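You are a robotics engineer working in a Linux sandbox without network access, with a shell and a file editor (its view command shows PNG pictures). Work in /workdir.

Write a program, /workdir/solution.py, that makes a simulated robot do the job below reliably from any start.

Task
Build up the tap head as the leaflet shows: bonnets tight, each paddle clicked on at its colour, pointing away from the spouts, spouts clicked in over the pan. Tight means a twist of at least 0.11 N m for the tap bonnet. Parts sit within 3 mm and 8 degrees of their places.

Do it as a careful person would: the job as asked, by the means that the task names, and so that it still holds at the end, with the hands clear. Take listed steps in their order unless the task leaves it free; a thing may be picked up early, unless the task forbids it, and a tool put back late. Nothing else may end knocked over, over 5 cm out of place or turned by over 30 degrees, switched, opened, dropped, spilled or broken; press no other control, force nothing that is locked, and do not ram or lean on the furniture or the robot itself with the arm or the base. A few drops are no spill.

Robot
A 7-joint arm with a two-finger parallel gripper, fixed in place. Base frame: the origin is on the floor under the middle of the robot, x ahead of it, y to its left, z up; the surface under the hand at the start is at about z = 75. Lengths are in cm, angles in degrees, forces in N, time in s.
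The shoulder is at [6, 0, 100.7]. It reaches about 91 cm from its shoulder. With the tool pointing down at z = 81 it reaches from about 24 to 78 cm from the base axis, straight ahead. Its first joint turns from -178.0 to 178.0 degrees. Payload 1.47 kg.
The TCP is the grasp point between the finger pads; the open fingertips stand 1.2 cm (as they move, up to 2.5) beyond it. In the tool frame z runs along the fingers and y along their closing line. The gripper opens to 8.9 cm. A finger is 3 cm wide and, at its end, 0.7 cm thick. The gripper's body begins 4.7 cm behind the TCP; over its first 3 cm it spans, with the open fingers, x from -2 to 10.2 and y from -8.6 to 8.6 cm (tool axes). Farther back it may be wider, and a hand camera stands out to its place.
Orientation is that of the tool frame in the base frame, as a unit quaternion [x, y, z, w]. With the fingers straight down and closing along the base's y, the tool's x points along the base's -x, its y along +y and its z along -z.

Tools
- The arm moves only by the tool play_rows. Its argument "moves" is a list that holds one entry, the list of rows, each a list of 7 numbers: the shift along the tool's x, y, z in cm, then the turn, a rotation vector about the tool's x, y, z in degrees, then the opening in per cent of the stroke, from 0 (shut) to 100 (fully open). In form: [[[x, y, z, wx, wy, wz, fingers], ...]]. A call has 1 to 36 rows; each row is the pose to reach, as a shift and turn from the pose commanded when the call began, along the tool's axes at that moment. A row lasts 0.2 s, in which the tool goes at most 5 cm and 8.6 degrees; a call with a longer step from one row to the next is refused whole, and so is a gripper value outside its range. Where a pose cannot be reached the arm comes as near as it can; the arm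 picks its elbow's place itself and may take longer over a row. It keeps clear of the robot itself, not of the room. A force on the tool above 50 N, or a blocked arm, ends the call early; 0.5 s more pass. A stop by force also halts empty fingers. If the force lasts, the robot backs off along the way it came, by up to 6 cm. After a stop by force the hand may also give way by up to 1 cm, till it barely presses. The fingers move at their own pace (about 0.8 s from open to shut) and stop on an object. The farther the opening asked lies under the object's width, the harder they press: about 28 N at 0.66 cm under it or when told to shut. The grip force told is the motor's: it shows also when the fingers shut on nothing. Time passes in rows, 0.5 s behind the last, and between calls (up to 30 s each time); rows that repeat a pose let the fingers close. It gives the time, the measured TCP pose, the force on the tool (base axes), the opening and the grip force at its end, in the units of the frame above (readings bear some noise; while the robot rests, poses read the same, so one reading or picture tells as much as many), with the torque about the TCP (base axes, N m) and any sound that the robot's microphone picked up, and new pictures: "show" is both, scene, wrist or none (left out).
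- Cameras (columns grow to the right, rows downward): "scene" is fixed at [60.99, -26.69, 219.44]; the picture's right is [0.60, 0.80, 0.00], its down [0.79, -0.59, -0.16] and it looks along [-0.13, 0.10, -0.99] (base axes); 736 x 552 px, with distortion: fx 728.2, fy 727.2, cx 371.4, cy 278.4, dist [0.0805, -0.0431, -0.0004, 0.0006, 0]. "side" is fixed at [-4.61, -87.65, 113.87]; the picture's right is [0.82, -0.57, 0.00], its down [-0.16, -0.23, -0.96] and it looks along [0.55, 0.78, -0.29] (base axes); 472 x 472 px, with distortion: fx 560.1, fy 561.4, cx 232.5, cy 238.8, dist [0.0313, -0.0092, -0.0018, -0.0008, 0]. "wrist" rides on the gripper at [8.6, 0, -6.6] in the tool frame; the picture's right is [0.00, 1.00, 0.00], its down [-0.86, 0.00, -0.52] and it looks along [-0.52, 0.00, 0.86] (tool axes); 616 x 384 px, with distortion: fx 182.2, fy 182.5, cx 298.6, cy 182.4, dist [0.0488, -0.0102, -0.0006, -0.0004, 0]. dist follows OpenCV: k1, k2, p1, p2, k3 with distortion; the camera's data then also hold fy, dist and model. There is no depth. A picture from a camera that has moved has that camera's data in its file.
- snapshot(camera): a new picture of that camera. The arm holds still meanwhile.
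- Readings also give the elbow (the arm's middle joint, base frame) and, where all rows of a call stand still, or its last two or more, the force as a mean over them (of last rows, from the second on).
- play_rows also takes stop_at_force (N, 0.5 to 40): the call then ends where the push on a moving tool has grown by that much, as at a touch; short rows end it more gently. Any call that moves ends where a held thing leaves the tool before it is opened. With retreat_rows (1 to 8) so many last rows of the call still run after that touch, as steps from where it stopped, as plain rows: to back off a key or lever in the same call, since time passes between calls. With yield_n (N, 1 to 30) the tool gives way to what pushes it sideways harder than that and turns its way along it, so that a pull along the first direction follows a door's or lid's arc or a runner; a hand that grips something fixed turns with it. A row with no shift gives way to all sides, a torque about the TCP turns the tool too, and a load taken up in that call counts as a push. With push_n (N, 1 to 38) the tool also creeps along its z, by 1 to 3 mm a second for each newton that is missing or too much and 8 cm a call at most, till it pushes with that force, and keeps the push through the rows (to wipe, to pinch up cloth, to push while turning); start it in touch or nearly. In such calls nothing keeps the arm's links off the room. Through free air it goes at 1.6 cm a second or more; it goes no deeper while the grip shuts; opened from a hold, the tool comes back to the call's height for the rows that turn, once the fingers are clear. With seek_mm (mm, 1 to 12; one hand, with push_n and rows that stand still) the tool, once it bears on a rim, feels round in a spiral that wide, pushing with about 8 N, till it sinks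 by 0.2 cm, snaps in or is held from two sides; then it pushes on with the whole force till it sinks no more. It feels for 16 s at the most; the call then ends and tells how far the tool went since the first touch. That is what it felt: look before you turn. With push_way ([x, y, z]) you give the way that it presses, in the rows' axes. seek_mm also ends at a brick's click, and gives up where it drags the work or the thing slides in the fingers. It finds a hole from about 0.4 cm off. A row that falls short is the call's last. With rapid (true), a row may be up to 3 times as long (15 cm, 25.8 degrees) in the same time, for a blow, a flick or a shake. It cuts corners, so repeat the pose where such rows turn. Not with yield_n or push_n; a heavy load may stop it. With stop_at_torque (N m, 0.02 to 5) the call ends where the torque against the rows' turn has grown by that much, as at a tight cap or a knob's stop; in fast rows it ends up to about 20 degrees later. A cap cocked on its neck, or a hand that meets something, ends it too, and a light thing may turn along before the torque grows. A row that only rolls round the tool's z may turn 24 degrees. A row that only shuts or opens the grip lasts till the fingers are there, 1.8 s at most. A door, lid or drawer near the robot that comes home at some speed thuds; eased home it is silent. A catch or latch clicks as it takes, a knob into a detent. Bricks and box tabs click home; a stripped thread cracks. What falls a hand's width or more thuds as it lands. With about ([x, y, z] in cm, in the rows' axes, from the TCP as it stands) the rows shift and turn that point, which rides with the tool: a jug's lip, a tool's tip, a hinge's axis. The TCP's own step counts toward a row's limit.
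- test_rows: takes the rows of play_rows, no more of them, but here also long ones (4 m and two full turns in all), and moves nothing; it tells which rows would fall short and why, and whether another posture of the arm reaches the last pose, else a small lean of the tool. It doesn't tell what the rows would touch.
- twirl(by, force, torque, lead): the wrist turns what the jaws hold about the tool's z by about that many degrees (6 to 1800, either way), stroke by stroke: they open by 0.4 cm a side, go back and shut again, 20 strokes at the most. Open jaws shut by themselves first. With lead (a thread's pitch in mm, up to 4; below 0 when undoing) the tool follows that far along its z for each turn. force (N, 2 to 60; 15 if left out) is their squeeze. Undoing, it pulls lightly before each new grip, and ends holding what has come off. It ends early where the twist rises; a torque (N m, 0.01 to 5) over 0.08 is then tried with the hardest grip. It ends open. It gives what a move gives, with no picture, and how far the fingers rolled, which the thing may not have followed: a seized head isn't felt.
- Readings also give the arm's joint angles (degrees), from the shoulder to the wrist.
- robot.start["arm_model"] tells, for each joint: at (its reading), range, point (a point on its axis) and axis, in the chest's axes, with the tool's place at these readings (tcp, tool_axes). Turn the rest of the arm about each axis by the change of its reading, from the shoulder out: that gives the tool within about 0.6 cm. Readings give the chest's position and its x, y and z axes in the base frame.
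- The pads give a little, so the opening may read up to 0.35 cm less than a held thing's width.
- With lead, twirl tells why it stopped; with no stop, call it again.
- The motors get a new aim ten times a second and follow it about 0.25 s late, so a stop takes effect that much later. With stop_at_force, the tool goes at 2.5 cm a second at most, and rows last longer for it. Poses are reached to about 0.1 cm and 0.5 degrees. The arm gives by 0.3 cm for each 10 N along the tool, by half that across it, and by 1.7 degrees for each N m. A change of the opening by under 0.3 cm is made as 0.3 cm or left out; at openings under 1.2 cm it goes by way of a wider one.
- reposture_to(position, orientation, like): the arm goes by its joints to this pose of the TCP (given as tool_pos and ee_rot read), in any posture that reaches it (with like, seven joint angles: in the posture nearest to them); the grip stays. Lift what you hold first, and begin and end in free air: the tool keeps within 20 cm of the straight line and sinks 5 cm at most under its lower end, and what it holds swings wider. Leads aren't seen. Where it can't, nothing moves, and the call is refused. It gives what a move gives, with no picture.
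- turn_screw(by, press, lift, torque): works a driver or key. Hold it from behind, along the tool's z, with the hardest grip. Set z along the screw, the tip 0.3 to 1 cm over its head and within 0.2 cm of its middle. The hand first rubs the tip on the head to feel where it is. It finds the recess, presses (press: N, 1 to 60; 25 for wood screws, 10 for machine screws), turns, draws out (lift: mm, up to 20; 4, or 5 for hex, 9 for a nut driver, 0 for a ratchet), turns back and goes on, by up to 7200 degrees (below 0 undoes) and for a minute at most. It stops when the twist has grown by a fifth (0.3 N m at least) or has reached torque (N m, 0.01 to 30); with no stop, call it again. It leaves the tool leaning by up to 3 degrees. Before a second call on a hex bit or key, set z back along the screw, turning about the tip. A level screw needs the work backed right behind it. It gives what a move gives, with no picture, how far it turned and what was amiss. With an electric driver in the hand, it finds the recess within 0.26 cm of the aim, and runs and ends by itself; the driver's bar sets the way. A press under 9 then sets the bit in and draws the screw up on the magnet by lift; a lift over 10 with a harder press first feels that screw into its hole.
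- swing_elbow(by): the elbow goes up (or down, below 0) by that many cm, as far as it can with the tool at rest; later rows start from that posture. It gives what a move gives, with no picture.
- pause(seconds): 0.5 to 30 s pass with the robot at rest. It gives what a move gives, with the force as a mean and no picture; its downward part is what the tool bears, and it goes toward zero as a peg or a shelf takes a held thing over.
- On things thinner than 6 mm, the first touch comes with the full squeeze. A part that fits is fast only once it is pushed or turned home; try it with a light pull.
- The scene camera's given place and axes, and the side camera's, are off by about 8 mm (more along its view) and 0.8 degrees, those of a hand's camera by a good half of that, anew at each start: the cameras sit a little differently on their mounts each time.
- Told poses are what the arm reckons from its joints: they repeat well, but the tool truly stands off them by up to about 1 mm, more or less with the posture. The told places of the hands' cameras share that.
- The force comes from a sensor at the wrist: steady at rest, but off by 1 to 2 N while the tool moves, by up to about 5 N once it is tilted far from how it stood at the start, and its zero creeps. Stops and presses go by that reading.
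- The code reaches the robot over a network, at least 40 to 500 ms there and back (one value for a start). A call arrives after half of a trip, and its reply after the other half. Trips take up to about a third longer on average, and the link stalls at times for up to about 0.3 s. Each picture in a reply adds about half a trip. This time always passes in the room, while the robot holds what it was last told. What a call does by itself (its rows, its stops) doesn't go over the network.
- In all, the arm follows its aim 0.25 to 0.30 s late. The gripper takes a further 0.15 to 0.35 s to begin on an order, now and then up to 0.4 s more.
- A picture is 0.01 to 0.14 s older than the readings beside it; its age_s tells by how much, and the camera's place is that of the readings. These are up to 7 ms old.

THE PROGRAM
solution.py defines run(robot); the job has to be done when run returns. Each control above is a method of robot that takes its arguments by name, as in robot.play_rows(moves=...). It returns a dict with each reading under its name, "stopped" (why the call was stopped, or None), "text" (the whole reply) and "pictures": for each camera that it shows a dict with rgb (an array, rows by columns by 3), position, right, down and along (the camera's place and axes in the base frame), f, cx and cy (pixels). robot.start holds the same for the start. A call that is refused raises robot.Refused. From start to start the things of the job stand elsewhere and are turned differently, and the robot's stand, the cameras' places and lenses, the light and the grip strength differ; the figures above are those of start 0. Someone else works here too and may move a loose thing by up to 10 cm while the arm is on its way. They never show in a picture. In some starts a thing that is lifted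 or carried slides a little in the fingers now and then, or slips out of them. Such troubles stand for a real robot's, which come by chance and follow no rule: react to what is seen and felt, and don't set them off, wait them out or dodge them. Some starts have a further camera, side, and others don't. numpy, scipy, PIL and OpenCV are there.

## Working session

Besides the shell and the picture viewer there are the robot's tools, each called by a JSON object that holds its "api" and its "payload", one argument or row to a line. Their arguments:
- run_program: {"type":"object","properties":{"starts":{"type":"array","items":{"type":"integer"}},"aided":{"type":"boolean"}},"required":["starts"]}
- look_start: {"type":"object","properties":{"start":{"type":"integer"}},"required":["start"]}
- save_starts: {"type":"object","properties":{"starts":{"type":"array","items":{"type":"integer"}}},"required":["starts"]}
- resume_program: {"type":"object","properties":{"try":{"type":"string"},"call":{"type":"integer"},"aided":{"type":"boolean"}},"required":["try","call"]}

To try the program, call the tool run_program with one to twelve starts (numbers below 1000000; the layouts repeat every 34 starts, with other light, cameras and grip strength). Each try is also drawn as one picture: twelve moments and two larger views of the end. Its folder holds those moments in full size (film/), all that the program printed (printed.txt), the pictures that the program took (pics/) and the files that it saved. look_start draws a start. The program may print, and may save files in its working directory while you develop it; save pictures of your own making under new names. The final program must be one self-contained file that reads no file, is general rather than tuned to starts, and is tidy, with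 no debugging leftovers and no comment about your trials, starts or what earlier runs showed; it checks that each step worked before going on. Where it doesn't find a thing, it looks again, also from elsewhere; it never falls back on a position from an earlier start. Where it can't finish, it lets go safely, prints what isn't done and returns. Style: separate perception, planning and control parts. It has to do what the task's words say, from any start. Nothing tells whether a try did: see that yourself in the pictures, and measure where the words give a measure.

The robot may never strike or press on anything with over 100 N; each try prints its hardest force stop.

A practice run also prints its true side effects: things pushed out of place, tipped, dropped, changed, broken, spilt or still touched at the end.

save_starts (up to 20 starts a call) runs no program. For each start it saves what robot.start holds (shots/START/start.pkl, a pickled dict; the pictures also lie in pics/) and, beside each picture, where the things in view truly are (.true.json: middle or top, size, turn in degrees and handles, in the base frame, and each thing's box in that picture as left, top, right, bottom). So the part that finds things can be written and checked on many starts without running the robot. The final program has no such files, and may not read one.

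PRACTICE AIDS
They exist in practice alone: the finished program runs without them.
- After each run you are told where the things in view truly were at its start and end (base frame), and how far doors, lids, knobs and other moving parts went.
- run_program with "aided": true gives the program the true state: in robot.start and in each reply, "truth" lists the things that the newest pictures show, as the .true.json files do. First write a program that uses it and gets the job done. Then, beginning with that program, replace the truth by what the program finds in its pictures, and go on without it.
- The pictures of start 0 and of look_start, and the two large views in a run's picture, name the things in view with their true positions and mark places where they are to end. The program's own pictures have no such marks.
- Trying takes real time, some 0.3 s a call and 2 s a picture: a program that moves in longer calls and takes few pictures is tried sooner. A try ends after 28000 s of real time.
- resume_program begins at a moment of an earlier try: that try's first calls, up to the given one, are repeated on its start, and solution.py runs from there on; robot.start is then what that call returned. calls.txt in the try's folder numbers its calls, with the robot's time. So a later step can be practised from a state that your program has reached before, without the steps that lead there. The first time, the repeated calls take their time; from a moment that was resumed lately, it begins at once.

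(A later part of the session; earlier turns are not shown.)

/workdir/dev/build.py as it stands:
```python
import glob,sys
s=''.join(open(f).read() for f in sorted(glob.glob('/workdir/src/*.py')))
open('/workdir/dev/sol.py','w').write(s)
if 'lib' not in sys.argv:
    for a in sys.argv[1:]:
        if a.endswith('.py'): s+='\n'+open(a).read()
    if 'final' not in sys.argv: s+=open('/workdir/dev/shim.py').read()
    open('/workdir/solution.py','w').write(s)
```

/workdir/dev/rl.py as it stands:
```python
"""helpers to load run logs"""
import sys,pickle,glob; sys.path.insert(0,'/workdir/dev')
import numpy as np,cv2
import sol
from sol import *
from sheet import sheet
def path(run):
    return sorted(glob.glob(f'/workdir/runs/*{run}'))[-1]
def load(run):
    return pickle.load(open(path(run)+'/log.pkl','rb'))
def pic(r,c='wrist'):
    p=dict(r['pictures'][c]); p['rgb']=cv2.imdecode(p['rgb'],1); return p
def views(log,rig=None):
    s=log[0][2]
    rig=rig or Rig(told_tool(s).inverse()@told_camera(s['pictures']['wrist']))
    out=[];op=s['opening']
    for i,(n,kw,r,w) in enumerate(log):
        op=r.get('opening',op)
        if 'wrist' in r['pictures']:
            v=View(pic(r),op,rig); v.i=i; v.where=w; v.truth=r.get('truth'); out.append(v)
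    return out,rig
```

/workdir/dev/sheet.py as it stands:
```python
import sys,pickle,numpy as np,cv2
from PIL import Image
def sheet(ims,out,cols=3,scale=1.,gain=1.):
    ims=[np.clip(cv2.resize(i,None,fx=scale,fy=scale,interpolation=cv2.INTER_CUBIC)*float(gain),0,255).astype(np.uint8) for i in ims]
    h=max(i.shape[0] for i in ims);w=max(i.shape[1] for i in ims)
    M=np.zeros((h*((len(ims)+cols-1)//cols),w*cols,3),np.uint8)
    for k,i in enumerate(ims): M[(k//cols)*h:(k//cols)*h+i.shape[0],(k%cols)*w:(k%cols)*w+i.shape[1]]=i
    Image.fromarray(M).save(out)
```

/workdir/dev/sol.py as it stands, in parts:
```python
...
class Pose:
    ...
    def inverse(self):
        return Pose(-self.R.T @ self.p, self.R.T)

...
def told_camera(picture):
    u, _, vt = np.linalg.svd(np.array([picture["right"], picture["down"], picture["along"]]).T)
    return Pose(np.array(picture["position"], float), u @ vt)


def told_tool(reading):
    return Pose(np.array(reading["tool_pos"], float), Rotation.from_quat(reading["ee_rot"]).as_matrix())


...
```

View /workdir/v/a.png

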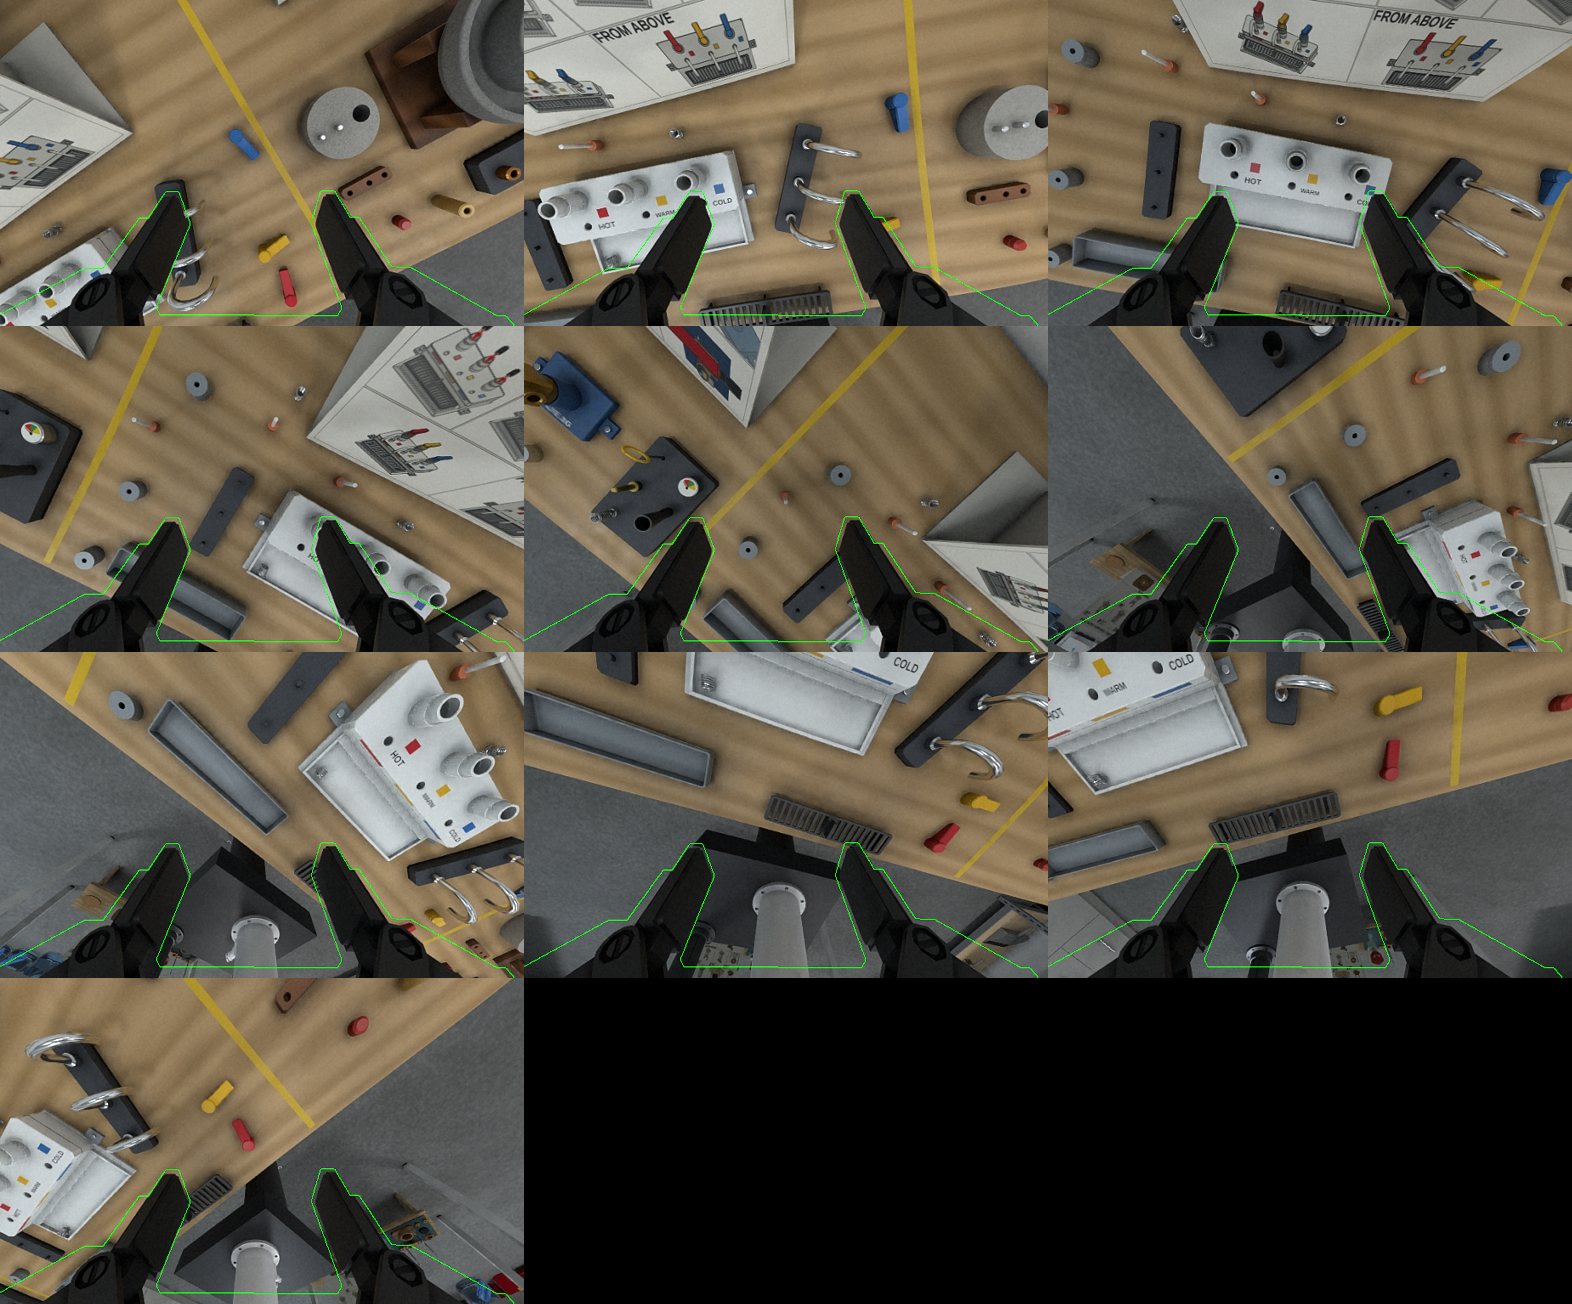

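```bash
cd /workdir; cat > /tmp/a.py <<'E'
from rl import *
ims=[]
for k in range(34):
    s=pickle.load(open(f'shots/{k}/start.pkl','rb')); p=s['pictures']['wrist']
    m=told_tool(s).inverse()@told_camera(p)
    print(k,p['rgb'].shape[:2],round(p['f']),round(p['cx']),round(p['cy']),m.p.round(1),np.round(np.degrees(np.arcsin(m.R[0,2])),0),m.R[:,0].round(2),np.round(p['dist'][:2],2),round(s['tool_pos'][2]))
E
dev/py /tmp/a.py
```

```text
0 (384, 616) 182 299 182 [ 8.7  0.1 -6.6] -31.0 [0. 1. 0.] [ 0.05 -0.01] 110
1 (384, 616) 182 299 182 [ 8.6 -0.1 -6.6] -31.0 [ 0.  1. -0.] [ 0.05 -0.01] 108
2 (384, 616) 182 299 182 [ 8.6  0.  -6.6] -31.0 [ 0.  1. -0.] [ 0.05 -0.01] 109
3 (384, 616) 182 299 182 [ 8.6 -0.  -6.6] -31.0 [-0.  1.  0.] [ 0.05 -0.01] 112
4 (384, 616) 182 299 182 [ 8.6  0.1 -6.7] -31.0 [-0.  1. -0.] [ 0.05 -0.01] 106
5 (384, 616) 182 299 182 [ 8.6 -0.  -6.7] -31.0 [0. 1. 0.] [ 0.05 -0.01] 111
6 (384, 616) 182 299 182 [ 8.7  0.  -6.6] -31.0 [0. 1. 0.] [ 0.05 -0.01] 111
7 (384, 616) 182 299 182 [ 8.7 -0.  -6.6] -31.0 [ 0.  1. -0.] [ 0.05 -0.01] 110
8 (384, 616) 182 299 182 [ 8.6 -0.  -6.6] -31.0 [0. 1. 0.] [ 0.05 -0.01] 105
9 (384, 616) 182 299 182 [ 8.7 -0.1 -6.7] -31.0 [-0.  1. -0.] [ 0.05 -0.01] 108
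10 (384, 616) 182 299 182 [ 8.7  0.  -6.6] -31.0 [ 0.  1. -0.] [ 0.05 -0.01] 110
11 (384, 616) 182 299 182 [ 8.6 -0.  -6.6] -31.0 [-0.  1. -0.] [ 0.05 -0.01] 109
12 (384, 616) 182 299 182 [ 8.7 -0.1 -6.6] -31.0 [ 0.  1. -0.] [ 0.05 -0.01] 103
13 (384, 616) 182 299 182 [ 8.7  0.1 -6.6] -31.0 [-0.  1.  0.] [ 0.05 -0.01] 112
14 (384, 616) 182 299 182 [ 8.6  0.1 -6.6] -31.0 [-0.  1. -0.] [ 0.05 -0.01] 107
15 (384, 616) 182 299 182 [ 8.6  0.  -6.6] -31.0 [-0.  1.  0.] [ 0.05 -0.01] 109
16 (384, 616) 182 299 182 [ 8.7  0.  -6.7] -31.0 [0. 1. 0.] [ 0.05 -0.01] 108
17 (384, 616) 182 299 182 [ 8.6 -0.  -6.7] -31.0 [ 0.  1. -0.] [ 0.05 -0.01] 112
18 (384, 616) 182 299 182 [ 8.7  0.  -6.6] -31.0 [0. 1. 0.] [ 0.05 -0.01] 104
19 (384, 616) 182 299 182 [ 8.6 -0.  -6.7] -31.0 [-0.  1.  0.] [ 0.05 -0.01] 105
20 (384, 616) 182 299 182 [ 8.6  0.1 -6.7] -31.0 [-0.  1. -0.] [ 0.05 -0.01] 111
21 (384, 616) 182 299 182 [ 8.6 -0.  -6.6] -31.0 [ 0.  1. -0.] [ 0.05 -0.01] 107
22 (384, 616) 182 299 182 [ 8.7  0.  -6.6] -31.0 [-0.  1. -0.] [ 0.05 -0.01] 111
23 (384, 616) 182 299 182 [ 8.7  0.  -6.6] -31.0 [-0.  1. -0.] [ 0.05 -0.01] 111
24 (384, 616) 182 299 182 [ 8.7 -0.  -6.6] -31.0 [-0.  1. -0.] [ 0.05 -0.01] 107
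25 (384, 616) 182 299 182 [ 8.7 -0.  -6.7] -31.0 [0. 1. 0.] [ 0.05 -0.01] 108
26 (384, 616) 182 299 182 [ 8.6 -0.  -6.6] -31.0 [-0.  1.  0.] [ 0.05 -0.01] 110
27 (384, 616) 182 299 182 [ 8.6  0.  -6.6] -31.0 [0. 1. 0.] [ 0.05 -0.01] 108
28 (384, 616) 182 299 182 [ 8.6 -0.1 -6.6] -31.0 [-0.  1.  0.] [ 0.05 -0.01] 109
29 (384, 616) 182 299 182 [ 8.6  0.  -6.7] -31.0 [ 0.  1. -0.] [ 0.05 -0.01] 105
30 (384, 616) 182 299 182 [ 8.6 -0.  -6.6] -31.0 [0. 1. 0.] [ 0.05 -0.01] 103
31 (384, 616) 182 299 182 [ 8.7 -0.  -6.7] -31.0 [-0.  1.  0.] [ 0.05 -0.01] 110
32 (384, 616) 182 299 182 [ 8.6 -0.  -6.7] -31.0 [-0.  1. -0.] [ 0.05 -0.01] 106
33 (384, 616) 182 299 182 [ 8.6  0.  -6.6] -31.0 [-0.  1.  0.] [ 0.05 -0.01] 106
```

```bash
cd /workdir; python dev/build.py
```

```text
(no output)
```

{"api": "run_program", "payload": {
  "starts": [36,39,45,48,50,53,55,58,59,62,66,34],
  "aided": true
}}

```text
start 36: the program ran to its end; ended at 61 s after 38 calls; force stops 0; side effects: none; picture: runs/015_start36/film.png
truly, at the start (base frame, cm): drip pan middle [30.0, 23.8, 76.0], turned -89.0 degrees; drip grille middle [31.5, -3.2, 76.6], turned 82.0 degrees; tap plunger middle [38.7, 23.1, 77.3], turned 105.0 degrees; tap spring middle [64.9, 54.1, 75.7], turned -39.0 degrees; tap plunger middle [41.4, 40.3, 77.3], turned -88.0 degrees; tap spring middle [50.1, 40.9, 75.7], turned 152.0 degrees; tap plunger middle [62.1, 5.0, 77.3], turned -21.0 degrees; tap spring middle [34.3, 41.4, 75.7], turned -18.0 degrees; tap bonnet middle [38.9, 50.2, 75.9], turned -53.0 degrees; red tap paddle middle [29.8, -27.9, 76.0], turned 147.0 degrees; spout middle [42.2, -15.8, 79.3], turned -12.0 degrees; tap bonnet middle [56.0, 45.3, 75.9], turned -167.0 degrees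; yellow tap paddle middle [46.7, -32.8, 76.0], turned 78.0 degrees; spout middle [48.0, -17.0, 79.3], turned -12.0 degrees; tap bonnet middle [64.1, 45.5, 75.9], turned -83.0 degrees; blue tap paddle middle [60.7, -32.6, 76.0], turned -114.0 degrees
truly, at the end (base frame, cm): drip pan middle [30.0, 23.8, 76.0], turned -89.0 degrees; drip grille middle [31.5, -3.2, 76.6], turned 82.0 degrees; tap plunger middle [38.7, 23.1, 77.3], turned 105.0 degrees; tap spring middle [64.9, 54.1, 75.7], turned -39.0 degrees; tap plunger middle [41.4, 40.3, 77.3], turned -88.0 degrees; tap spring middle [50.1, 40.9, 75.7], turned 152.0 degrees; tap plunger middle [62.1, 5.0, 77.3], turned -21.0 degrees; tap spring middle [34.3, 41.4, 75.7], turned -18.0 degrees; tap bonnet middle [38.9, 50.2, 75.9], turned -53.0 degrees; red tap paddle middle [29.8, -27.9, 76.0], turned 147.0 degrees; spout middle [42.2, -15.8, 79.3], turned -12.0 degrees; tap bonnet middle [56.0, 45.3, 75.9], turned -167.0 degrees; yellow tap paddle middle [46.7, -32.8, 76.0], turned 78.0 degrees; spout middle [48.0, -17.0, 79.3], turned -12.0 degrees; tap bonnet middle [64.1, 45.5, 75.9], turned -83.0 degrees; blue tap paddle middle [60.7, -32.6, 76.0], turned -114.0 degrees
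real 27 cpu 1 | [18] calib 0.14247690506201138 [-0.026 -0.144  0.247] [-0.05  0.04 -0.43] [55.49 11.06 75.  ] 0.25 8

start 39: the program ran to its end; ended at 65 s after 37 calls; force stops 0; side effects: none; picture: runs/015_start39/film.png
truly, at the start (base frame, cm): drip pan middle [20.6, 40.0, 76.0], turned 131.0 degrees; drip grille middle [41.8, 14.3, 76.6], turned -50.0 degrees; tap plunger middle [32.3, 67.5, 77.3], turned -46.0 degrees; tap spring middle [14.9, 66.1, 75.7], turned -57.0 degrees; tap plunger middle [20.6, 69.0, 77.3], turned 144.0 degrees; tap spring middle [45.9, 60.4, 75.7], turned -175.0 degrees; tap plunger middle [46.7, 55.6, 77.3], turned 28.0 degrees; tap spring middle [57.4, 49.2, 75.7], turned 44.0 degrees; tap bonnet middle [12.4, 56.3, 75.9], turned 103.0 degrees; red tap paddle middle [66.1, 23.2, 76.0], turned 164.0 degrees; spout middle [52.8, 18.4, 79.3], turned 62.0 degrees; tap bonnet middle [21.5, 63.5, 75.9], turned 129.0 degrees; yellow tap paddle middle [72.7, 17.7, 76.0], turned -87.0 degrees; spout middle [55.6, 23.7, 79.3], turned 62.0 degrees; tap bonnet middle [14.4, 79.5, 75.9], turned 60.0 degrees; blue tap paddle middle [70.6, 43.1, 76.0], turned 162.0 degrees
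truly, at the end (base frame, cm): drip pan middle [20.6, 40.0, 76.0], turned 131.0 degrees; drip grille middle [41.8, 14.3, 76.6], turned -50.0 degrees; tap plunger middle [32.3, 67.5, 77.3], turned -46.0 degrees; tap spring middle [14.9, 66.1, 75.7], turned -57.0 degrees; tap plunger middle [20.6, 69.0, 77.3], turned 144.0 degrees; tap spring middle [45.9, 60.4, 75.7], turned -175.0 degrees; tap plunger middle [46.7, 55.6, 77.3], turned 28.0 degrees; tap spring middle [57.4, 49.2, 75.7], turned 44.0 degrees; tap bonnet middle [12.4, 56.3, 75.9], turned 103.0 degrees; red tap paddle middle [66.1, 23.2, 76.0], turned 164.0 degrees; spout middle [52.8, 18.4, 79.3], turned 62.0 degrees; tap bonnet middle [21.5, 63.5, 75.9], turned 129.0 degrees; yellow tap paddle middle [72.7, 17.7, 76.0], turned -87.0 degrees; spout middle [55.6, 23.7, 79.3], turned 62.0 degrees; tap bonnet middle [14.4, 79.5, 75.9], turned 60.0 degrees; blue tap paddle middle [70.6, 43.1, 76.0], turned 162.0 degrees
real 29 cpu 1 | [17] calib 0.15994688047214822 [ 0.113  0.17  -0.963] [ 0.19 -0.19 -0.78] [45.57 47.08 74.99] 45.54 8

start 45: the program ran to its end; ended at 60 s after 40 calls; force stops 0; side effects: none; picture: runs/015_start45/film.png
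truly, at the start (base frame, cm): drip pan middle [34.8, 23.7, 76.0], turned 81.0 degrees; drip grille middle [30.9, -4.2, 76.6], turned 87.0 degrees; tap plunger middle [59.8, 49.7, 77.3], turned -154.0 degrees; tap spring middle [43.1, 54.8, 75.7], turned -84.0 degrees; tap plunger middle [31.1, 42.6, 77.3], turned -43.0 degrees; tap spring middle [39.9, 27.3, 75.7], turned 129.0 degrees; tap plunger middle [46.8, 33.5, 77.3], turned -67.0 degrees; tap spring middle [47.1, 40.6, 76.7], turned -145.0 degrees; tap bonnet middle [39.1, 41.5, 75.9], turned 36.0 degrees; red tap paddle middle [46.2, -18.1, 76.0], turned -142.0 degrees; spout middle [41.9, -5.0, 79.3], turned -17.0 degrees; tap bonnet middle [38.8, 58.0, 75.9], turned -111.0 degrees; yellow tap paddle middle [58.5, -20.0, 76.0], turned 111.0 degrees; spout middle [47.6, -6.8, 79.3], turned -18.0 degrees; tap bonnet middle [51.0, 53.7, 75.9], turned -165.0 degrees; blue tap paddle middle [73.5, -8.8, 76.0], turned 71.0 degrees
truly, at the end (base frame, cm): drip pan middle [34.8, 23.7, 76.0], turned 81.0 degrees; drip grille middle [30.9, -4.2, 76.6], turned 87.0 degrees; tap plunger middle [59.8, 49.7, 77.3], turned -154.0 degrees; tap spring middle [43.1, 54.8, 75.7], turned -84.0 degrees; tap plunger middle [31.1, 42.6, 77.3], turned -43.0 degrees; tap spring middle [39.9, 27.3, 75.7], turned 129.0 degrees; tap plunger middle [46.8, 33.5, 77.3], turned -67.0 degrees; tap spring middle [47.1, 40.6, 76.7], turned -145.0 degrees; tap bonnet middle [39.1, 41.5, 75.9], turned 36.0 degrees; red tap paddle middle [46.2, -18.1, 76.0], turned -142.0 degrees; spout middle [41.9, -5.0, 79.3], turned -17.0 degrees; tap bonnet middle [38.8, 58.0, 75.9], turned -111.0 degrees; yellow tap paddle middle [58.5, -20.0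, 76.0], turned 111.0 degrees; spout middle [47.6, -6.8, 79.3], turned -18.0 degrees; tap bonnet middle [51.0, 53.7, 75.9], turned -165.0 degrees; blue tap paddle middle [73.5, -8.8, 76.0], turned 71.0 degrees
real 27 cpu 1 | [20] calib 0.20016626712498464 [-0.061 -0.129  0.399] [-0.38  0.14 -0.73] [55.46 15.97 74.94] 0.38 8

start 48: the program ran to its end; ended at 59 s after 39 calls; force stops 0; side effects: none; picture: runs/015_start48/film.png
truly, at the start (base frame, cm): drip pan middle [28.1, 20.1, 76.0], turned -95.0 degrees; drip grille middle [26.6, -14.6, 76.6], turned -91.0 degrees; tap plunger middle [35.2, -8.6, 77.3], turned 30.0 degrees; tap spring middle [57.9, 6.1, 75.7], turned -55.0 degrees; tap plunger middle [45.9, 26.9, 77.3], turned 137.0 degrees; tap spring middle [62.1, 32.2, 75.7], turned -119.0 degrees; tap plunger middle [47.8, 22.7, 77.3], turned 104.0 degrees; tap spring middle [43.7, -3.1, 76.9], turned -31.0 degrees; tap bonnet middle [36.6, 29.4, 75.9], turned 84.0 degrees; red tap paddle middle [28.0, -33.6, 76.0], turned -6.0 degrees; spout middle [35.5, -26.3, 79.3], turned 0.0 degrees; tap bonnet middle [38.5, 35.7, 75.9], turned 110.0 degrees; yellow tap paddle middle [35.2, -35.5, 76.0], turned 161.0 degrees; spout middle [41.5, -26.3, 79.3], turned 0.0 degrees; tap bonnet middle [63.1, 13.9, 75.9], turned 93.0 degrees; blue tap paddle middle [51.2, -38.3, 76.0], turned 110.0 degrees
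truly, at the end (base frame, cm): drip pan middle [28.1, 20.1, 76.0], turned -95.0 degrees; drip grille middle [26.6, -14.6, 76.6], turned -91.0 degrees; tap plunger middle [35.2, -8.6, 77.3], turned 30.0 degrees; tap spring middle [57.9, 6.1, 75.7], turned -55.0 degrees; tap plunger middle [45.9, 26.9, 77.3], turned 137.0 degrees; tap spring middle [62.1, 32.2, 75.7], turned -119.0 degrees; tap plunger middle [47.8, 22.7, 77.3], turned 104.0 degrees; tap spring middle [43.7, -3.1, 76.9], turned -31.0 degrees; tap bonnet middle [36.6, 29.4, 75.9], turned 84.0 degrees; red tap paddle middle [28.0, -33.6, 76.0], turned -6.0 degrees; spout middle [35.5, -26.3, 79.3], turned 0.0 degrees; tap bonnet middle [38.5, 35.7, 75.9], turned 110.0 degrees; yellow tap paddle middle [35.2, -35.5, 76.0], turned 161.0 degrees; spout middle [41.5, -26.3, 79.3], turned 0.0 degrees; tap bonnet middle [63.1, 13.9, 75.9], turned 93.0 degrees; blue tap paddle middle [51.2, -38.3, 76.0], turned 110.0 degrees
real 28 cpu 1 | [18] calib 0.16444356166567786 [ 0.127 -0.569 -0.214] [-0.23  0.36 -0.21] [50.43 -4.06 75.02] 0.3 8

start 50: the program ran to its end; ended at 63 s after 38 calls; force stops 0; side effects: none; picture: runs/015_start50/film.png
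truly, at the start (base frame, cm): drip pan middle [29.7, 22.9, 76.0], turned -92.0 degrees; drip grille middle [43.3, -19.0, 76.6], turned 177.0 degrees; tap plunger middle [37.8, 29.0, 77.3], turned 144.0 degrees; tap spring middle [63.4, 44.0, 75.7], turned -61.0 degrees; tap plunger middle [60.7, 13.3, 77.3], turned 54.0 degrees; tap spring middle [51.5, 39.1, 76.7], turned 42.0 degrees; tap plunger middle [63.1, 36.5, 77.3], turned -106.0 degrees; tap spring middle [63.5, 25.4, 75.7], turned 175.0 degrees; tap bonnet middle [33.5, 54.4, 75.9], turned -12.0 degrees; red tap paddle middle [35.5, -30.0, 76.0], turned 20.0 degrees; spout middle [35.7, -4.7, 79.3], turned -16.0 degrees; tap bonnet middle [51.1, 57.6, 75.9], turned -128.0 degrees; yellow tap paddle middle [51.0, -26.0, 76.0], turned -118.0 degrees; spout middle [41.5, -6.3, 79.3], turned -16.0 degrees; tap bonnet middle [46.4, 52.0, 75.9], turned 172.0 degrees; blue tap paddle middle [73.1, -21.6, 76.0], turned 122.0 degrees
truly, at the end (base frame, cm): drip pan middle [29.7, 22.9, 76.0], turned -92.0 degrees; drip grille middle [43.3, -19.0, 76.6], turned 177.0 degrees; tap plunger middle [37.8, 29.0, 77.3], turned 144.0 degrees; tap spring middle [63.4, 44.0, 75.7], turned -61.0 degrees; tap plunger middle [60.7, 13.3, 77.3], turned 54.0 degrees; tap spring middle [51.5, 39.1, 76.7], turned 42.0 degrees; tap plunger middle [63.1, 36.5, 77.3], turned -106.0 degrees; tap spring middle [63.5, 25.4, 75.7], turned 175.0 degrees; tap bonnet middle [33.5, 54.4, 75.9], turned -12.0 degrees; red tap paddle middle [35.5, -30.0, 76.0], turned 20.0 degrees; spout middle [35.7, -4.7, 79.3], turned -16.0 degrees; tap bonnet middle [51.1, 57.6, 75.9], turned -128.0 degrees; yellow tap paddle middle [51.0, -26.0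, 76.0], turned -118.0 degrees; spout middle [41.5, -6.3, 79.3], turned -16.0 degrees; tap bonnet middle [46.4, 52.0, 75.9], turned 172.0 degrees; blue tap paddle middle [73.1, -21.6, 76.0], turned 122.0 degrees
real 27 cpu 1 | [18] calib 0.1478775122984075 [-0.501 -0.168 -0.607] [ 0.01  0.29 -0.39] [55.51 16.06 75.06] -0.16 8

start 53: the program crashed; ended at 34 s after 18 calls; force stops 0; side effects: none; picture: runs/015_start53/film.png
truly, at the start (base frame, cm): drip pan middle [39.9, -9.7, 76.0], turned -141.0 degrees; drip grille middle [14.3, -30.1, 76.6], turned -119.0 degrees; tap plunger middle [57.1, -28.8, 77.3], turned 30.0 degrees; tap spring middle [40.0, -25.7, 76.3], turned 54.0 degrees; tap plunger middle [31.1, -6.3, 77.3], turned -101.0 degrees; tap spring middle [63.8, -15.7, 75.7], turned 13.0 degrees; tap plunger middle [58.6, -25.1, 77.3], turned 115.0 degrees; tap spring middle [48.6, -16.5, 75.7], turned 88.0 degrees; tap bonnet middle [52.6, 2.3, 75.9], turned -140.0 degrees; red tap paddle middle [-0.3, -43.9, 76.0], turned -37.0 degrees; spout middle [17.9, -41.3, 79.3], turned -39.0 degrees; tap bonnet middle [66.6, -21.3, 75.9], turned -137.0 degrees; yellow tap paddle middle [20.1, -60.2, 76.0], turned -47.0 degrees; spout middle [22.6, -45.1, 79.3], turned -39.0 degrees; tap bonnet middle [75.6, -15.3, 75.9], turned 87.0 degrees; blue tap paddle middle [28.4, -66.3, 76.0], turned 177.0 degrees
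truly, at the end (base frame, cm): drip pan middle [39.9, -9.7, 76.0], turned -141.0 degrees; drip grille middle [14.3, -30.1, 76.6], turned -119.0 degrees; tap plunger middle [57.1, -28.8, 77.3], turned 30.0 degrees; tap spring middle [40.0, -25.7, 76.3], turned 54.0 degrees; tap plunger middle [31.1, -6.3, 77.3], turned -101.0 degrees; tap spring middle [63.8, -15.7, 75.7], turned 13.0 degrees; tap plunger middle [58.6, -25.1, 77.3], turned 115.0 degrees; tap spring middle [48.6, -16.5, 75.7], turned 88.0 degrees; tap bonnet middle [52.6, 2.3, 75.9], turned -140.0 degrees; red tap paddle middle [-0.3, -43.9, 76.0], turned -37.0 degrees; spout middle [17.9, -41.3, 79.3], turned -39.0 degrees; tap bonnet middle [66.6, -21.3, 75.9], turned -137.0 degrees; yellow tap paddle middle [20.1, -60.2, 76.0], turned -47.0 degrees; spout middle [22.6, -45.1, 79.3], turned -39.0 degrees; tap bonnet middle [75.6, -15.3, 75.9], turned 87.0 degrees; blue tap paddle middle [28.4, -66.3, 76.0], turned 177.0 degrees
real 16 cpu 1 | [17] calib 0.19881925840576287 [-0.107 -0.437  0.342] [-0.27 -0.24 -0.11] [ 43.48 -35.06  75.04] -44.98 8

Traceback (most recent call last):
  File "solution.py", line 653, in run
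    _run(rec)
    ~~~~^^^^^
  File "solution.py", line 624, in run
    job.survey()
    ~~~~~~~~~~^^
  File "solution.py", line 616, in survey
    self.arm.travel(self.viewpoint(self.head.pose.at([x, y, 27]), pitch), BENCH_Z + 17)
    ~~~~~~~~~~~~~~~^^^^^^^^^^^^^^^^^^^^^^^^^^^^^^^^^^^^^^^^^^^^^^^^^^^^^^^^^^^^^^^^^^^^
  File "solution.py", line 558, in travel
    self.follow(path)
    ~~~~~~~~~~~^^^^^^
  File "solution.py", line 542, in follow
    raise Trouble("the arm fell short of a pose")
<run_path>.Trouble: the arm fell short of a pose

start 55: the program ran to its end; ended at 68 s after 38 calls; force stops 0; side effects: none; picture: runs/015_start55/film.png
truly, at the start (base frame, cm): drip pan middle [30.7, 28.4, 76.0], turned -85.0 degrees; drip grille middle [30.3, -0.1, 76.6], turned -87.0 degrees; tap plunger middle [59.7, 21.6, 77.3], turned 151.0 degrees; tap spring middle [46.5, 10.1, 76.3], turned -88.0 degrees; tap plunger middle [38.5, 48.3, 77.3], turned 17.0 degrees; tap spring middle [43.9, 13.1, 76.3], turned 83.0 degrees; tap plunger middle [72.8, 41.7, 77.3], turned -118.0 degrees; tap spring middle [38.6, 22.6, 75.7], turned 51.0 degrees; tap bonnet middle [38.3, 39.5, 75.9], turned -68.0 degrees; red tap paddle middle [36.1, -25.9, 76.0], turned -174.0 degrees; spout middle [41.1, -10.5, 79.3], turned -20.0 degrees; tap bonnet middle [44.6, 43.1, 75.9], turned 177.0 degrees; yellow tap paddle middle [41.8, -33.7, 76.0], turned -168.0 degrees; spout middle [46.8, -12.6, 79.3], turned -20.0 degrees; tap bonnet middle [58.5, 42.6, 75.9], turned 24.0 degrees; blue tap paddle middle [52.0, -25.9, 76.0], turned 132.0 degrees
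truly, at the end (base frame, cm): drip pan middle [30.7, 28.4, 76.0], turned -85.0 degrees; drip grille middle [30.3, -0.1, 76.6], turned -87.0 degrees; tap plunger middle [59.7, 21.6, 77.3], turned 151.0 degrees; tap spring middle [46.5, 10.1, 76.3], turned -88.0 degrees; tap plunger middle [38.5, 48.3, 77.3], turned 17.0 degrees; tap spring middle [43.9, 13.1, 76.3], turned 83.0 degrees; tap plunger middle [72.8, 41.7, 77.3], turned -118.0 degrees; tap spring middle [38.6, 22.6, 75.7], turned 51.0 degrees; tap bonnet middle [38.3, 39.5, 75.9], turned -68.0 degrees; red tap paddle middle [36.1, -25.9, 76.0], turned -174.0 degrees; spout middle [41.1, -10.5, 79.3], turned -20.0 degrees; tap bonnet middle [44.6, 43.1, 75.9], turned 177.0 degrees; yellow tap paddle middle [41.8, -33.7, 76.0], turned -168.0 degrees; spout middle [46.8, -12.6, 79.3], turned -20.0 degrees; tap bonnet middle [58.5, 42.6, 75.9], turned 24.0 degrees; blue tap paddle middle [52.0, -25.9, 76.0], turned 132.0 degrees
real 29 cpu 1 | [18] calib 0.156645706815425 [ 0.046 -0.593 -0.654] [-0.41  0.47 -0.12] [55.48 11.08 75.  ] 0.25 8

start 58: the program ran to its end; ended at 62 s after 41 calls; force stops 0; side effects: none; picture: runs/015_start58/film.png
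truly, at the start (base frame, cm): drip pan middle [14.7, 42.4, 76.0], turned -48.0 degrees; drip grille middle [37.4, 15.7, 76.6], turned 122.0 degrees; tap plunger middle [38.9, 59.0, 77.3], turned 2.0 degrees; tap spring middle [35.2, 57.4, 75.7], turned -44.0 degrees; tap plunger middle [9.0, 71.8, 77.3], turned 9.0 degrees; tap spring middle [29.2, 32.4, 75.7], turned -141.0 degrees; tap plunger middle [22.4, 61.0, 77.3], turned -172.0 degrees; tap spring middle [37.6, 27.3, 75.7], turned -46.0 degrees; tap bonnet middle [2.6, 62.9, 75.9], turned -164.0 degrees; red tap paddle middle [57.1, 3.9, 76.0], turned -39.0 degrees; spout middle [48.5, 18.6, 79.3], turned 26.0 degrees; tap bonnet middle [14.6, 58.7, 75.9], turned 140.0 degrees; yellow tap paddle middle [54.6, 11.1, 76.0], turned 125.0 degrees; spout middle [53.9, 21.2, 79.3], turned 26.0 degrees; tap bonnet middle [27.0, 67.6, 75.9], turned -178.0 degrees; blue tap paddle middle [74.4, 28.2, 76.0], turned -76.0 degrees
truly, at the end (base frame, cm): drip pan middle [14.7, 42.4, 76.0], turned -48.0 degrees; drip grille middle [37.4, 15.7, 76.6], turned 122.0 degrees; tap plunger middle [38.9, 59.0, 77.3], turned 2.0 degrees; tap spring middle [35.2, 57.4, 75.7], turned -44.0 degrees; tap plunger middle [9.0, 71.8, 77.3], turned 9.0 degrees; tap spring middle [29.2, 32.4, 75.7], turned -141.0 degrees; tap plunger middle [22.4, 61.0, 77.3], turned -172.0 degrees; tap spring middle [37.6, 27.3, 75.7], turned -46.0 degrees; tap bonnet middle [2.6, 62.9, 75.9], turned -164.0 degrees; red tap paddle middle [57.1, 3.9, 76.0], turned -39.0 degrees; spout middle [48.5, 18.6, 79.3], turned 26.0 degrees; tap bonnet middle [14.6, 58.7, 75.9], turned 140.0 degrees; yellow tap paddle middle [54.6, 11.1, 76.0], turned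 125.0 degrees; spout middle [53.9, 21.2, 79.3], turned 26.0 degrees; tap bonnet middle [27.0, 67.6, 75.9], turned -178.0 degrees; blue tap paddle middle [74.4, 28.2, 76.0], turned -76.0 degrees
real 29 cpu 1 | [20] calib 0.13822479700734328 [-0.162 -0.008  0.198] [-0.25  0.37 -0.71] [42.14 43.42 74.93] 45.28 8

start 59: the program ran to its end; ended at 62 s after 37 calls; force stops 0; side effects: none; picture: runs/015_start59/film.png
truly, at the start (base frame, cm): drip pan middle [15.9, 37.7, 76.0], turned -42.0 degrees; drip grille middle [39.0, 16.8, 76.6], turned -52.0 degrees; tap plunger middle [18.3, 61.6, 77.3], turned 45.0 degrees; tap spring middle [34.8, 62.4, 76.7], turned 73.0 degrees; tap plunger middle [41.9, 53.2, 77.3], turned 131.0 degrees; tap spring middle [39.9, 60.0, 75.7], turned 21.0 degrees; tap plunger middle [13.1, 50.2, 77.3], turned 101.0 degrees; tap spring middle [22.9, 49.8, 75.7], turned -20.0 degrees; tap bonnet middle [10.4, 56.4, 75.9], turned -115.0 degrees; red tap paddle middle [54.9, -4.2, 76.0], turned 8.0 degrees; spout middle [54.9, 21.0, 79.3], turned 63.0 degrees; tap bonnet middle [22.0, 68.6, 75.9], turned 62.0 degrees; yellow tap paddle middle [54.3, 8.1, 76.0], turned 34.0 degrees; spout middle [57.6, 26.4, 79.3], turned 63.0 degrees; tap bonnet middle [35.6, 77.1, 75.9], turned -150.0 degrees; blue tap paddle middle [62.2, 4.3, 76.0], turned -81.0 degrees
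truly, at the end (base frame, cm): drip pan middle [15.9, 37.7, 76.0], turned -42.0 degrees; drip grille middle [39.0, 16.8, 76.6], turned -52.0 degrees; tap plunger middle [18.3, 61.6, 77.3], turned 45.0 degrees; tap spring middle [34.8, 62.4, 76.7], turned 73.0 degrees; tap plunger middle [41.9, 53.2, 77.3], turned 131.0 degrees; tap spring middle [39.9, 60.0, 75.7], turned 21.0 degrees; tap plunger middle [13.1, 50.2, 77.3], turned 101.0 degrees; tap spring middle [22.9, 49.8, 75.7], turned -20.0 degrees; tap bonnet middle [10.4, 56.4, 75.9], turned -115.0 degrees; red tap paddle middle [54.9, -4.2, 76.0], turned 8.0 degrees; spout middle [54.9, 21.0, 79.3], turned 63.0 degrees; tap bonnet middle [22.0, 68.6, 75.9], turned 62.0 degrees; yellow tap paddle middle [54.3, 8.1, 76.0], turned 34.0 degrees; spout middle [57.6, 26.4, 79.3], turned 63.0 degrees; tap bonnet middle [35.6, 77.1, 75.9], turned -150.0 degrees; blue tap paddle middle [62.2, 4.3, 76.0], turned -81.0 degrees
real 28 cpu 1 | [17] calib 0.1571472789486279 [-0.114 -0.099  0.386] [-0.02  0.13 -0.51] [42.06 43.5  75.  ] 45.17 8

start 62: the program ran to its end; ended at 54 s after 38 calls; force stops 0; side effects: none; picture: runs/015_start62/film.png
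truly, at the start (base frame, cm): drip pan middle [39.4, 29.1, 76.0], turned -85.0 degrees; drip grille middle [37.3, 0.3, 76.6], turned -105.0 degrees; tap plunger middle [64.9, 56.2, 77.3], turned 137.0 degrees; tap spring middle [53.5, 30.5, 75.7], turned 1.0 degrees; tap plunger middle [67.6, 40.9, 77.3], turned -154.0 degrees; tap spring middle [54.0, 50.0, 75.7], turned -172.0 degrees; tap plunger middle [66.7, 14.5, 77.3], turned 145.0 degrees; tap spring middle [69.2, 24.8, 75.7], turned 89.0 degrees; tap bonnet middle [45.2, 47.4, 75.9], turned 68.0 degrees; red tap paddle middle [40.9, -18.7, 76.0], turned -72.0 degrees; spout middle [51.5, -11.5, 79.3], turned -18.0 degrees; tap bonnet middle [62.2, 43.2, 75.9], turned 107.0 degrees; yellow tap paddle middle [51.6, -28.1, 76.0], turned -68.0 degrees; spout middle [57.3, -13.3, 79.3], turned -18.0 degrees; tap bonnet middle [57.9, 60.3, 75.9], turned 49.0 degrees; blue tap paddle middle [70.2, -21.5, 76.0], turned -94.0 degrees
truly, at the end (base frame, cm): drip pan middle [39.4, 29.1, 76.0], turned -85.0 degrees; drip grille middle [37.3, 0.3, 76.6], turned -105.0 degrees; tap plunger middle [64.9, 56.2, 77.3], turned 137.0 degrees; tap spring middle [53.5, 30.5, 75.7], turned 1.0 degrees; tap plunger middle [67.6, 40.9, 77.3], turned -154.0 degrees; tap spring middle [54.0, 50.0, 75.7], turned -172.0 degrees; tap plunger middle [66.7, 14.5, 77.3], turned 145.0 degrees; tap spring middle [69.2, 24.8, 75.7], turned 89.0 degrees; tap bonnet middle [45.2, 47.4, 75.9], turned 68.0 degrees; red tap paddle middle [40.9, -18.7, 76.0], turned -72.0 degrees; spout middle [51.5, -11.5, 79.3], turned -18.0 degrees; tap bonnet middle [62.2, 43.2, 75.9], turned 107.0 degrees; yellow tap paddle middle [51.6, -28.1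, 76.0], turned -68.0 degrees; spout middle [57.3, -13.3, 79.3], turned -18.0 degrees; tap bonnet middle [57.9, 60.3, 75.9], turned 49.0 degrees; blue tap paddle middle [70.2, -21.5, 76.0], turned -94.0 degrees
real 26 cpu 1 | [18] calib 0.19531975411453573 [-0.037  0.512  0.692] [0.02 0.27 0.1 ] [60.43 16.03 75.01] 0.22 8

start 66: the program ran to its end; ended at 72 s after 38 calls; force stops 0; side effects: none; picture: runs/015_start66/film.png
truly, at the start (base frame, cm): drip pan middle [42.6, 25.2, 76.0], turned -97.0 degrees; drip grille middle [42.6, -0.8, 76.6], turned -99.0 degrees; tap plunger middle [68.0, 38.5, 77.3], turned -150.0 degrees; tap spring middle [69.6, 30.6, 75.7], turned 71.0 degrees; tap plunger middle [69.0, 54.4, 77.3], turned 10.0 degrees; tap spring middle [69.3, 25.0, 75.7], turned 103.0 degrees; tap plunger middle [63.4, 27.6, 77.3], turned -99.0 degrees; tap spring middle [78.9, 42.7, 75.7], turned -20.0 degrees; tap bonnet middle [50.9, 39.9, 75.9], turned 103.0 degrees; red tap paddle middle [49.9, -23.7, 76.0], turned -172.0 degrees; spout middle [50.9, -9.9, 79.3], turned -30.0 degrees; tap bonnet middle [67.3, 46.8, 75.9], turned 178.0 degrees; yellow tap paddle middle [72.2, -18.0, 76.0], turned 103.0 degrees; spout middle [56.1, -12.9, 79.3], turned -30.0 degrees; tap bonnet middle [62.8, 38.9, 75.9], turned -8.0 degrees; blue tap paddle middle [68.5, -29.9, 76.0], turned -76.0 degrees
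truly, at the end (base frame, cm): drip pan middle [42.6, 25.2, 76.0], turned -97.0 degrees; drip grille middle [42.6, -0.8, 76.6], turned -99.0 degrees; tap plunger middle [68.0, 38.5, 77.3], turned -150.0 degrees; tap spring middle [69.6, 30.6, 75.7], turned 71.0 degrees; tap plunger middle [69.0, 54.4, 77.3], turned 10.0 degrees; tap spring middle [69.3, 25.0, 75.7], turned 103.0 degrees; tap plunger middle [63.4, 27.6, 77.3], turned -99.0 degrees; tap spring middle [78.9, 42.7, 75.7], turned -20.0 degrees; tap bonnet middle [50.9, 39.9, 75.9], turned 103.0 degrees; red tap paddle middle [49.9, -23.7, 76.0], turned -172.0 degrees; spout middle [50.9, -9.9, 79.3], turned -30.0 degrees; tap bonnet middle [67.3, 46.8, 75.9], turned 178.0 degrees; yellow tap paddle middle [72.2, -18.0, 76.0], turned 103.0 degrees; spout middle [56.1, -12.9, 79.3], turned -30.0 degrees; tap bonnet middle [62.8, 38.9, 75.9], turned -8.0 degrees; blue tap paddle middle [68.5, -29.9, 76.0], turned -76.0 degrees
real 30 cpu 1 | [18] calib 0.1517923980786975 [-0.229  0.118  0.205] [ 0.2  -0.23 -0.54] [65.43 11.07 74.99] 0.22 8

start 34: the program ran to its end; ended at 64 s after 39 calls; force stops 0; side effects: none; picture: runs/015_start34/film.png
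truly, at the start (base frame, cm): drip pan middle [30.6, 12.1, 76.0], turned -85.0 degrees; drip grille middle [35.7, -28.3, 76.6], turned -120.0 degrees; tap plunger middle [65.9, 25.1, 77.3], turned -10.0 degrees; tap spring middle [62.6, 3.1, 75.7], turned -145.0 degrees; tap plunger middle [61.6, 32.5, 77.3], turned -111.0 degrees; tap spring middle [44.2, 26.0, 75.7], turned 5.0 degrees; tap plunger middle [72.4, 19.0, 77.3], turned -155.0 degrees; tap spring middle [44.4, -13.7, 76.3], turned 55.0 degrees; tap bonnet middle [49.1, 25.0, 75.9], turned -164.0 degrees; red tap paddle middle [43.8, -48.5, 76.0], turned 95.0 degrees; spout middle [48.9, -27.9, 79.3], turned 7.0 degrees; tap bonnet middle [55.0, 29.3, 75.9], turned 49.0 degrees; yellow tap paddle middle [48.4, -37.1, 76.0], turned -102.0 degrees; spout middle [54.8, -27.2, 79.3], turned 7.0 degrees; tap bonnet middle [64.9, 20.2, 75.9], turned -166.0 degrees; blue tap paddle middle [61.5, -37.0, 76.0], turned -120.0 degrees
truly, at the end (base frame, cm): drip pan middle [30.6, 12.1, 76.0], turned -85.0 degrees; drip grille middle [35.7, -28.3, 76.6], turned -120.0 degrees; tap plunger middle [65.9, 25.1, 77.3], turned -10.0 degrees; tap spring middle [62.6, 3.1, 75.7], turned -145.0 degrees; tap plunger middle [61.6, 32.5, 77.3], turned -111.0 degrees; tap spring middle [44.2, 26.0, 75.7], turned 5.0 degrees; tap plunger middle [72.4, 19.0, 77.3], turned -155.0 degrees; tap spring middle [44.4, -13.7, 76.3], turned 55.0 degrees; tap bonnet middle [49.1, 25.0, 75.9], turned -164.0 degrees; red tap paddle middle [43.8, -48.5, 76.0], turned 95.0 degrees; spout middle [48.9, -27.9, 79.3], turned 7.0 degrees; tap bonnet middle [55.0, 29.3, 75.9], turned 49.0 degrees; yellow tap paddle middle [48.4, -37.1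, 76.0], turned -102.0 degrees; spout middle [54.8, -27.2, 79.3], turned 7.0 degrees; tap bonnet middle [64.9, 20.2, 75.9], turned -166.0 degrees; blue tap paddle middle [61.5, -37.0, 76.0], turned -120.0 degrees
real 29 cpu 1 | [18] calib 0.1581374849615429 [ 0.758 -0.147  0.517] [-0.47  0.05 -0.15] [55.51 -3.92 75.02] -0.17 8
```

```bash
cd /workdir; cat > /tmp/a.py <<'E'
from rl import *
for run in ('015_start53','014_start16'):
  log=load(run)
  for n,kw,r,w in log[-3:]:
    if n=='play_rows': print(len(kw['moves'][0]),np.round(kw['moves'][0][-1],1),r['text'][:900],'\n')
E
dev/py /tmp/a.py
```

```text
10 [  5.2  -1.4   0.1   8.7 -24.  -39.4 100. ] clock: 29.0
tool_pos: [39.88, -31.07, 90.47]
ee_rot: [0.795, 0.606, 0.002, -0.004]
ft_force: [-0.1, -0.1, 0.3]
moment: [0.02, -0.01, 0.0]
opening: 8.89
grip_force: 0.0
joint angles: [-142.1, -35.7, 89.7, 122.0, 40.4, 65.3, -147.1]
elbow: [22.71, 6.29, 124.51]
joints allow a turn about the tool's z of: [340.0, -50.0]
chest position: [-0.01, 0.01, 100.69]
chest axes: [[1.0, 0.0, 0.0], [0.0, 1.0, 0.0], [0.0, 0.0, 1.0]] 

24 [-35.4 -15.   -2.  -32.6   6.2 149.5 100. ] clock: 33.8
tool_pos: [28.69, -51.09, 92.21]
ee_rot: [0.977, -0.168, 0.073, 0.106]
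ft_force: [-0.2, -0.4, 0.1]
moment: [0.06, -0.02, 0.01]
opening: 8.89
grip_force: 0.1
joint angles: [-175.4, -51.9, 91.1, 112.1, 64.2, 64.2, -86.4]
elbow: [29.5, -3.41, 118.68]
out of reach, approached as far as the arm can: row 17 (row 17: joint 1 at its end (1 is at the shoulder); short by 0.8 cm and 3.0 degrees)
joints allow a turn about the tool's z of: [260.0, -90.0]
chest position: [-0.01, 0.01, 100.69]
chest axes: [[1.0, -0.0001, 0.0], [0.0001, 1.0, 0.0], [0.0, 0.0, 1.0]] 

34 [-66.8  40.6 -32.8 -53.7   2.2 129.7 100. ] clock: 45.5
tool_pos: [-24.1, -24.62, 101.29]
ee_rot: [-0.328, 0.919, -0.073, -0.205]
ft_force: [0.5, -0.4, -0.4]
moment: [0.03, 0.08, -0.05]
opening: 8.89
grip_force: 0.1
joint angles: [-116.5, -38.4, -21.9, 149.4, -22.1, 43.2, 16.7]
elbow: [10.71, 13.71, 126.7]
joints allow a turn about the tool's z of: [200.0, -30.0]
chest position: [-0.01, 0.01, 100.69]
chest axes: [[1.0, 0.0, 0.0], [0.0, 1.0, 0.0], [0.0, 0.0, 1.0]] 

28 [-65.9  19.5 -30.7 -63.4  -0.  135.9 100. ] clock: 49.3
tool_pos: [-32.43, 6.53, 101.32]
ee_rot: [0.082, 0.973, 0.018, -0.216]
ft_force: [-0.1, -0.1, 0.0]
moment: [0.0, -0.03, -0.02]
opening: 8.89
grip_force: 0.1
joint angles: [-170.1, -37.1, -17.8, 149.4, -17.8, 42.3, 13.5]
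elbow: [19.21, 3.9, 127.11]
out of reach, approached as far as the arm can: row 9 (row 9: the arm would meet the robot's body; short by 0.8 cm and 1.0 degrees)
joints allow a turn about the tool's z of: [160.0, 0.0]
chest position: [-0.01, 0.01, 100.69]
chest axes: [[1.0, 0.0, 0.0], [0.0, 1.0, 0.0], [0.0, 0.0, 1.0]] 
```

```bash
cd /workdir; cat > /tmp/a.py <<'E'
from rl import *
for run in ('015_start53','015_start34','015_start39'):
  log=load(run); t=0
  for n,kw,r,w in log:
    if n in('play_rows','start'): print(np.round(r['joint angles']).astype(int).tolist(),len(kw['moves'][0]) if kw else 0,round(r['clock']-t,1),end=' | '); t=r['clock']
  print('\n')
E
dev/py /tmp/a.py
```

```text
[-102, -67, 45, 120, 44, 112, 120] 0 0.0 | [-100, -18, 56, 140, 28, 33, -20] 22 5.6 | [-146, -31, 91, 123, 36, 62, 91] 18 4.8 | [-134, -41, 96, 126, 21, 50, 75] 10 3.1 | [-175, -60, 93, 94, 60, 99, -2] 11 3.1 | [-152, -58, 87, 116, 60, 79, -40] 9 3.0 | [-161, -58, 97, 94, 44, 88, -64] 9 2.9 | [-167, -30, 100, 122, 58, 73, -131] 11 3.4 | [-142, -36, 90, 122, 40, 65, -147] 10 3.1 | [-175, -52, 91, 112, 64, 64, -86] 24 4.8 | 

[68, -34, -32, 123, -17, 87, -138] 0 0.0 | [25, -25, -26, 135, -12, 50, -19] 23 6.1 | [18, -16, -28, 145, -9, 30, -2] 8 2.4 | [8, 1, -17, 127, 0, 52, 112] 18 4.9 | [16, 3, -9, 130, -33, 50, 110] 10 3.3 | [-1, 22, -13, 99, 12, 74, 21] 11 3.5 | [3, 6, -8, 124, 1, 50, -6] 9 3.1 | [6, 19, -3, 103, -9, 71, -33] 9 3.1 | [-17, 7, -3, 124, 30, 57, -118] 11 3.4 | [-8, 0, 4, 128, 0, 52, -123] 9 3.1 | [-22, 22, -20, 107, 15, 29, -13] 22 5.9 | [-22, 22, -21, 106, 16, 29, -11] 2 1.2 | [-7, 1, -18, 134, 1, 20, 0] 7 2.7 | [3, -9, -7, 144, -3, 20, 2] 6 2.5 | [15, -4, 3, 139, 0, 20, 0] 7 2.7 | [25, 13, 11, 118, -6, 24, 4] 6 2.6 | [30, -12, 18, 137, 6, 45, -4] 7 2.7 | [22, -41, 5, 159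, 4, 52, -4] 6 2.5 | [-2, -53, -5, 165, -4, 58, 4] 7 2.7 | [-20, -32, -16, 153, -11, 49, 9] 6 2.5 | [-25, -1, -29, 126, 0, 45, 0] 7 2.6 | 

[44, 2, 2, 94, 0, 84, -134] 0 0.0 | [45, 8, 4, 121, -4, 32, 7] 25 6.5 | [57, 21, -12, 100, 5, 59, 119] 18 5.2 | [69, 26, -10, 99, -24, 60, 108] 10 3.5 | [39, 44, 5, 63, 6, 85, 37] 11 3.7 | [40, 27, 11, 95, -6, 59, 8] 9 3.3 | [48, 49, 14, 56, -17, 90, -24] 9 3.4 | [8, 27, 34, 105, 13, 52, -94] 11 3.7 | [22, 25, 34, 99, -16, 61, -104] 10 3.5 | [15, 30, 0, 93, 0, 32, 0] 22 6.2 | [25, 15, 6, 115, -4, 25, 3] 6 2.9 | [36, 13, 15, 119, -7, 24, 5] 7 2.8 | [49, 22, 20, 107, -15, 28, 10] 6 2.7 | [66, 42, 22, 75, -21, 41, 11] 6 2.9 | [62, 17, 32, 106, -12, 50, 8] 7 2.9 | [49, -10, 25, 135, 6, 45, -4] 7 2.9 | [42, -22, 9, 146, 6, 46, -4] 6 2.7 | [26, -17, -1, 142, 0, 45, 0] 7 3.0 | [16, 3, -10, 121, 1, 46, -1] 6 2.7 | 
```

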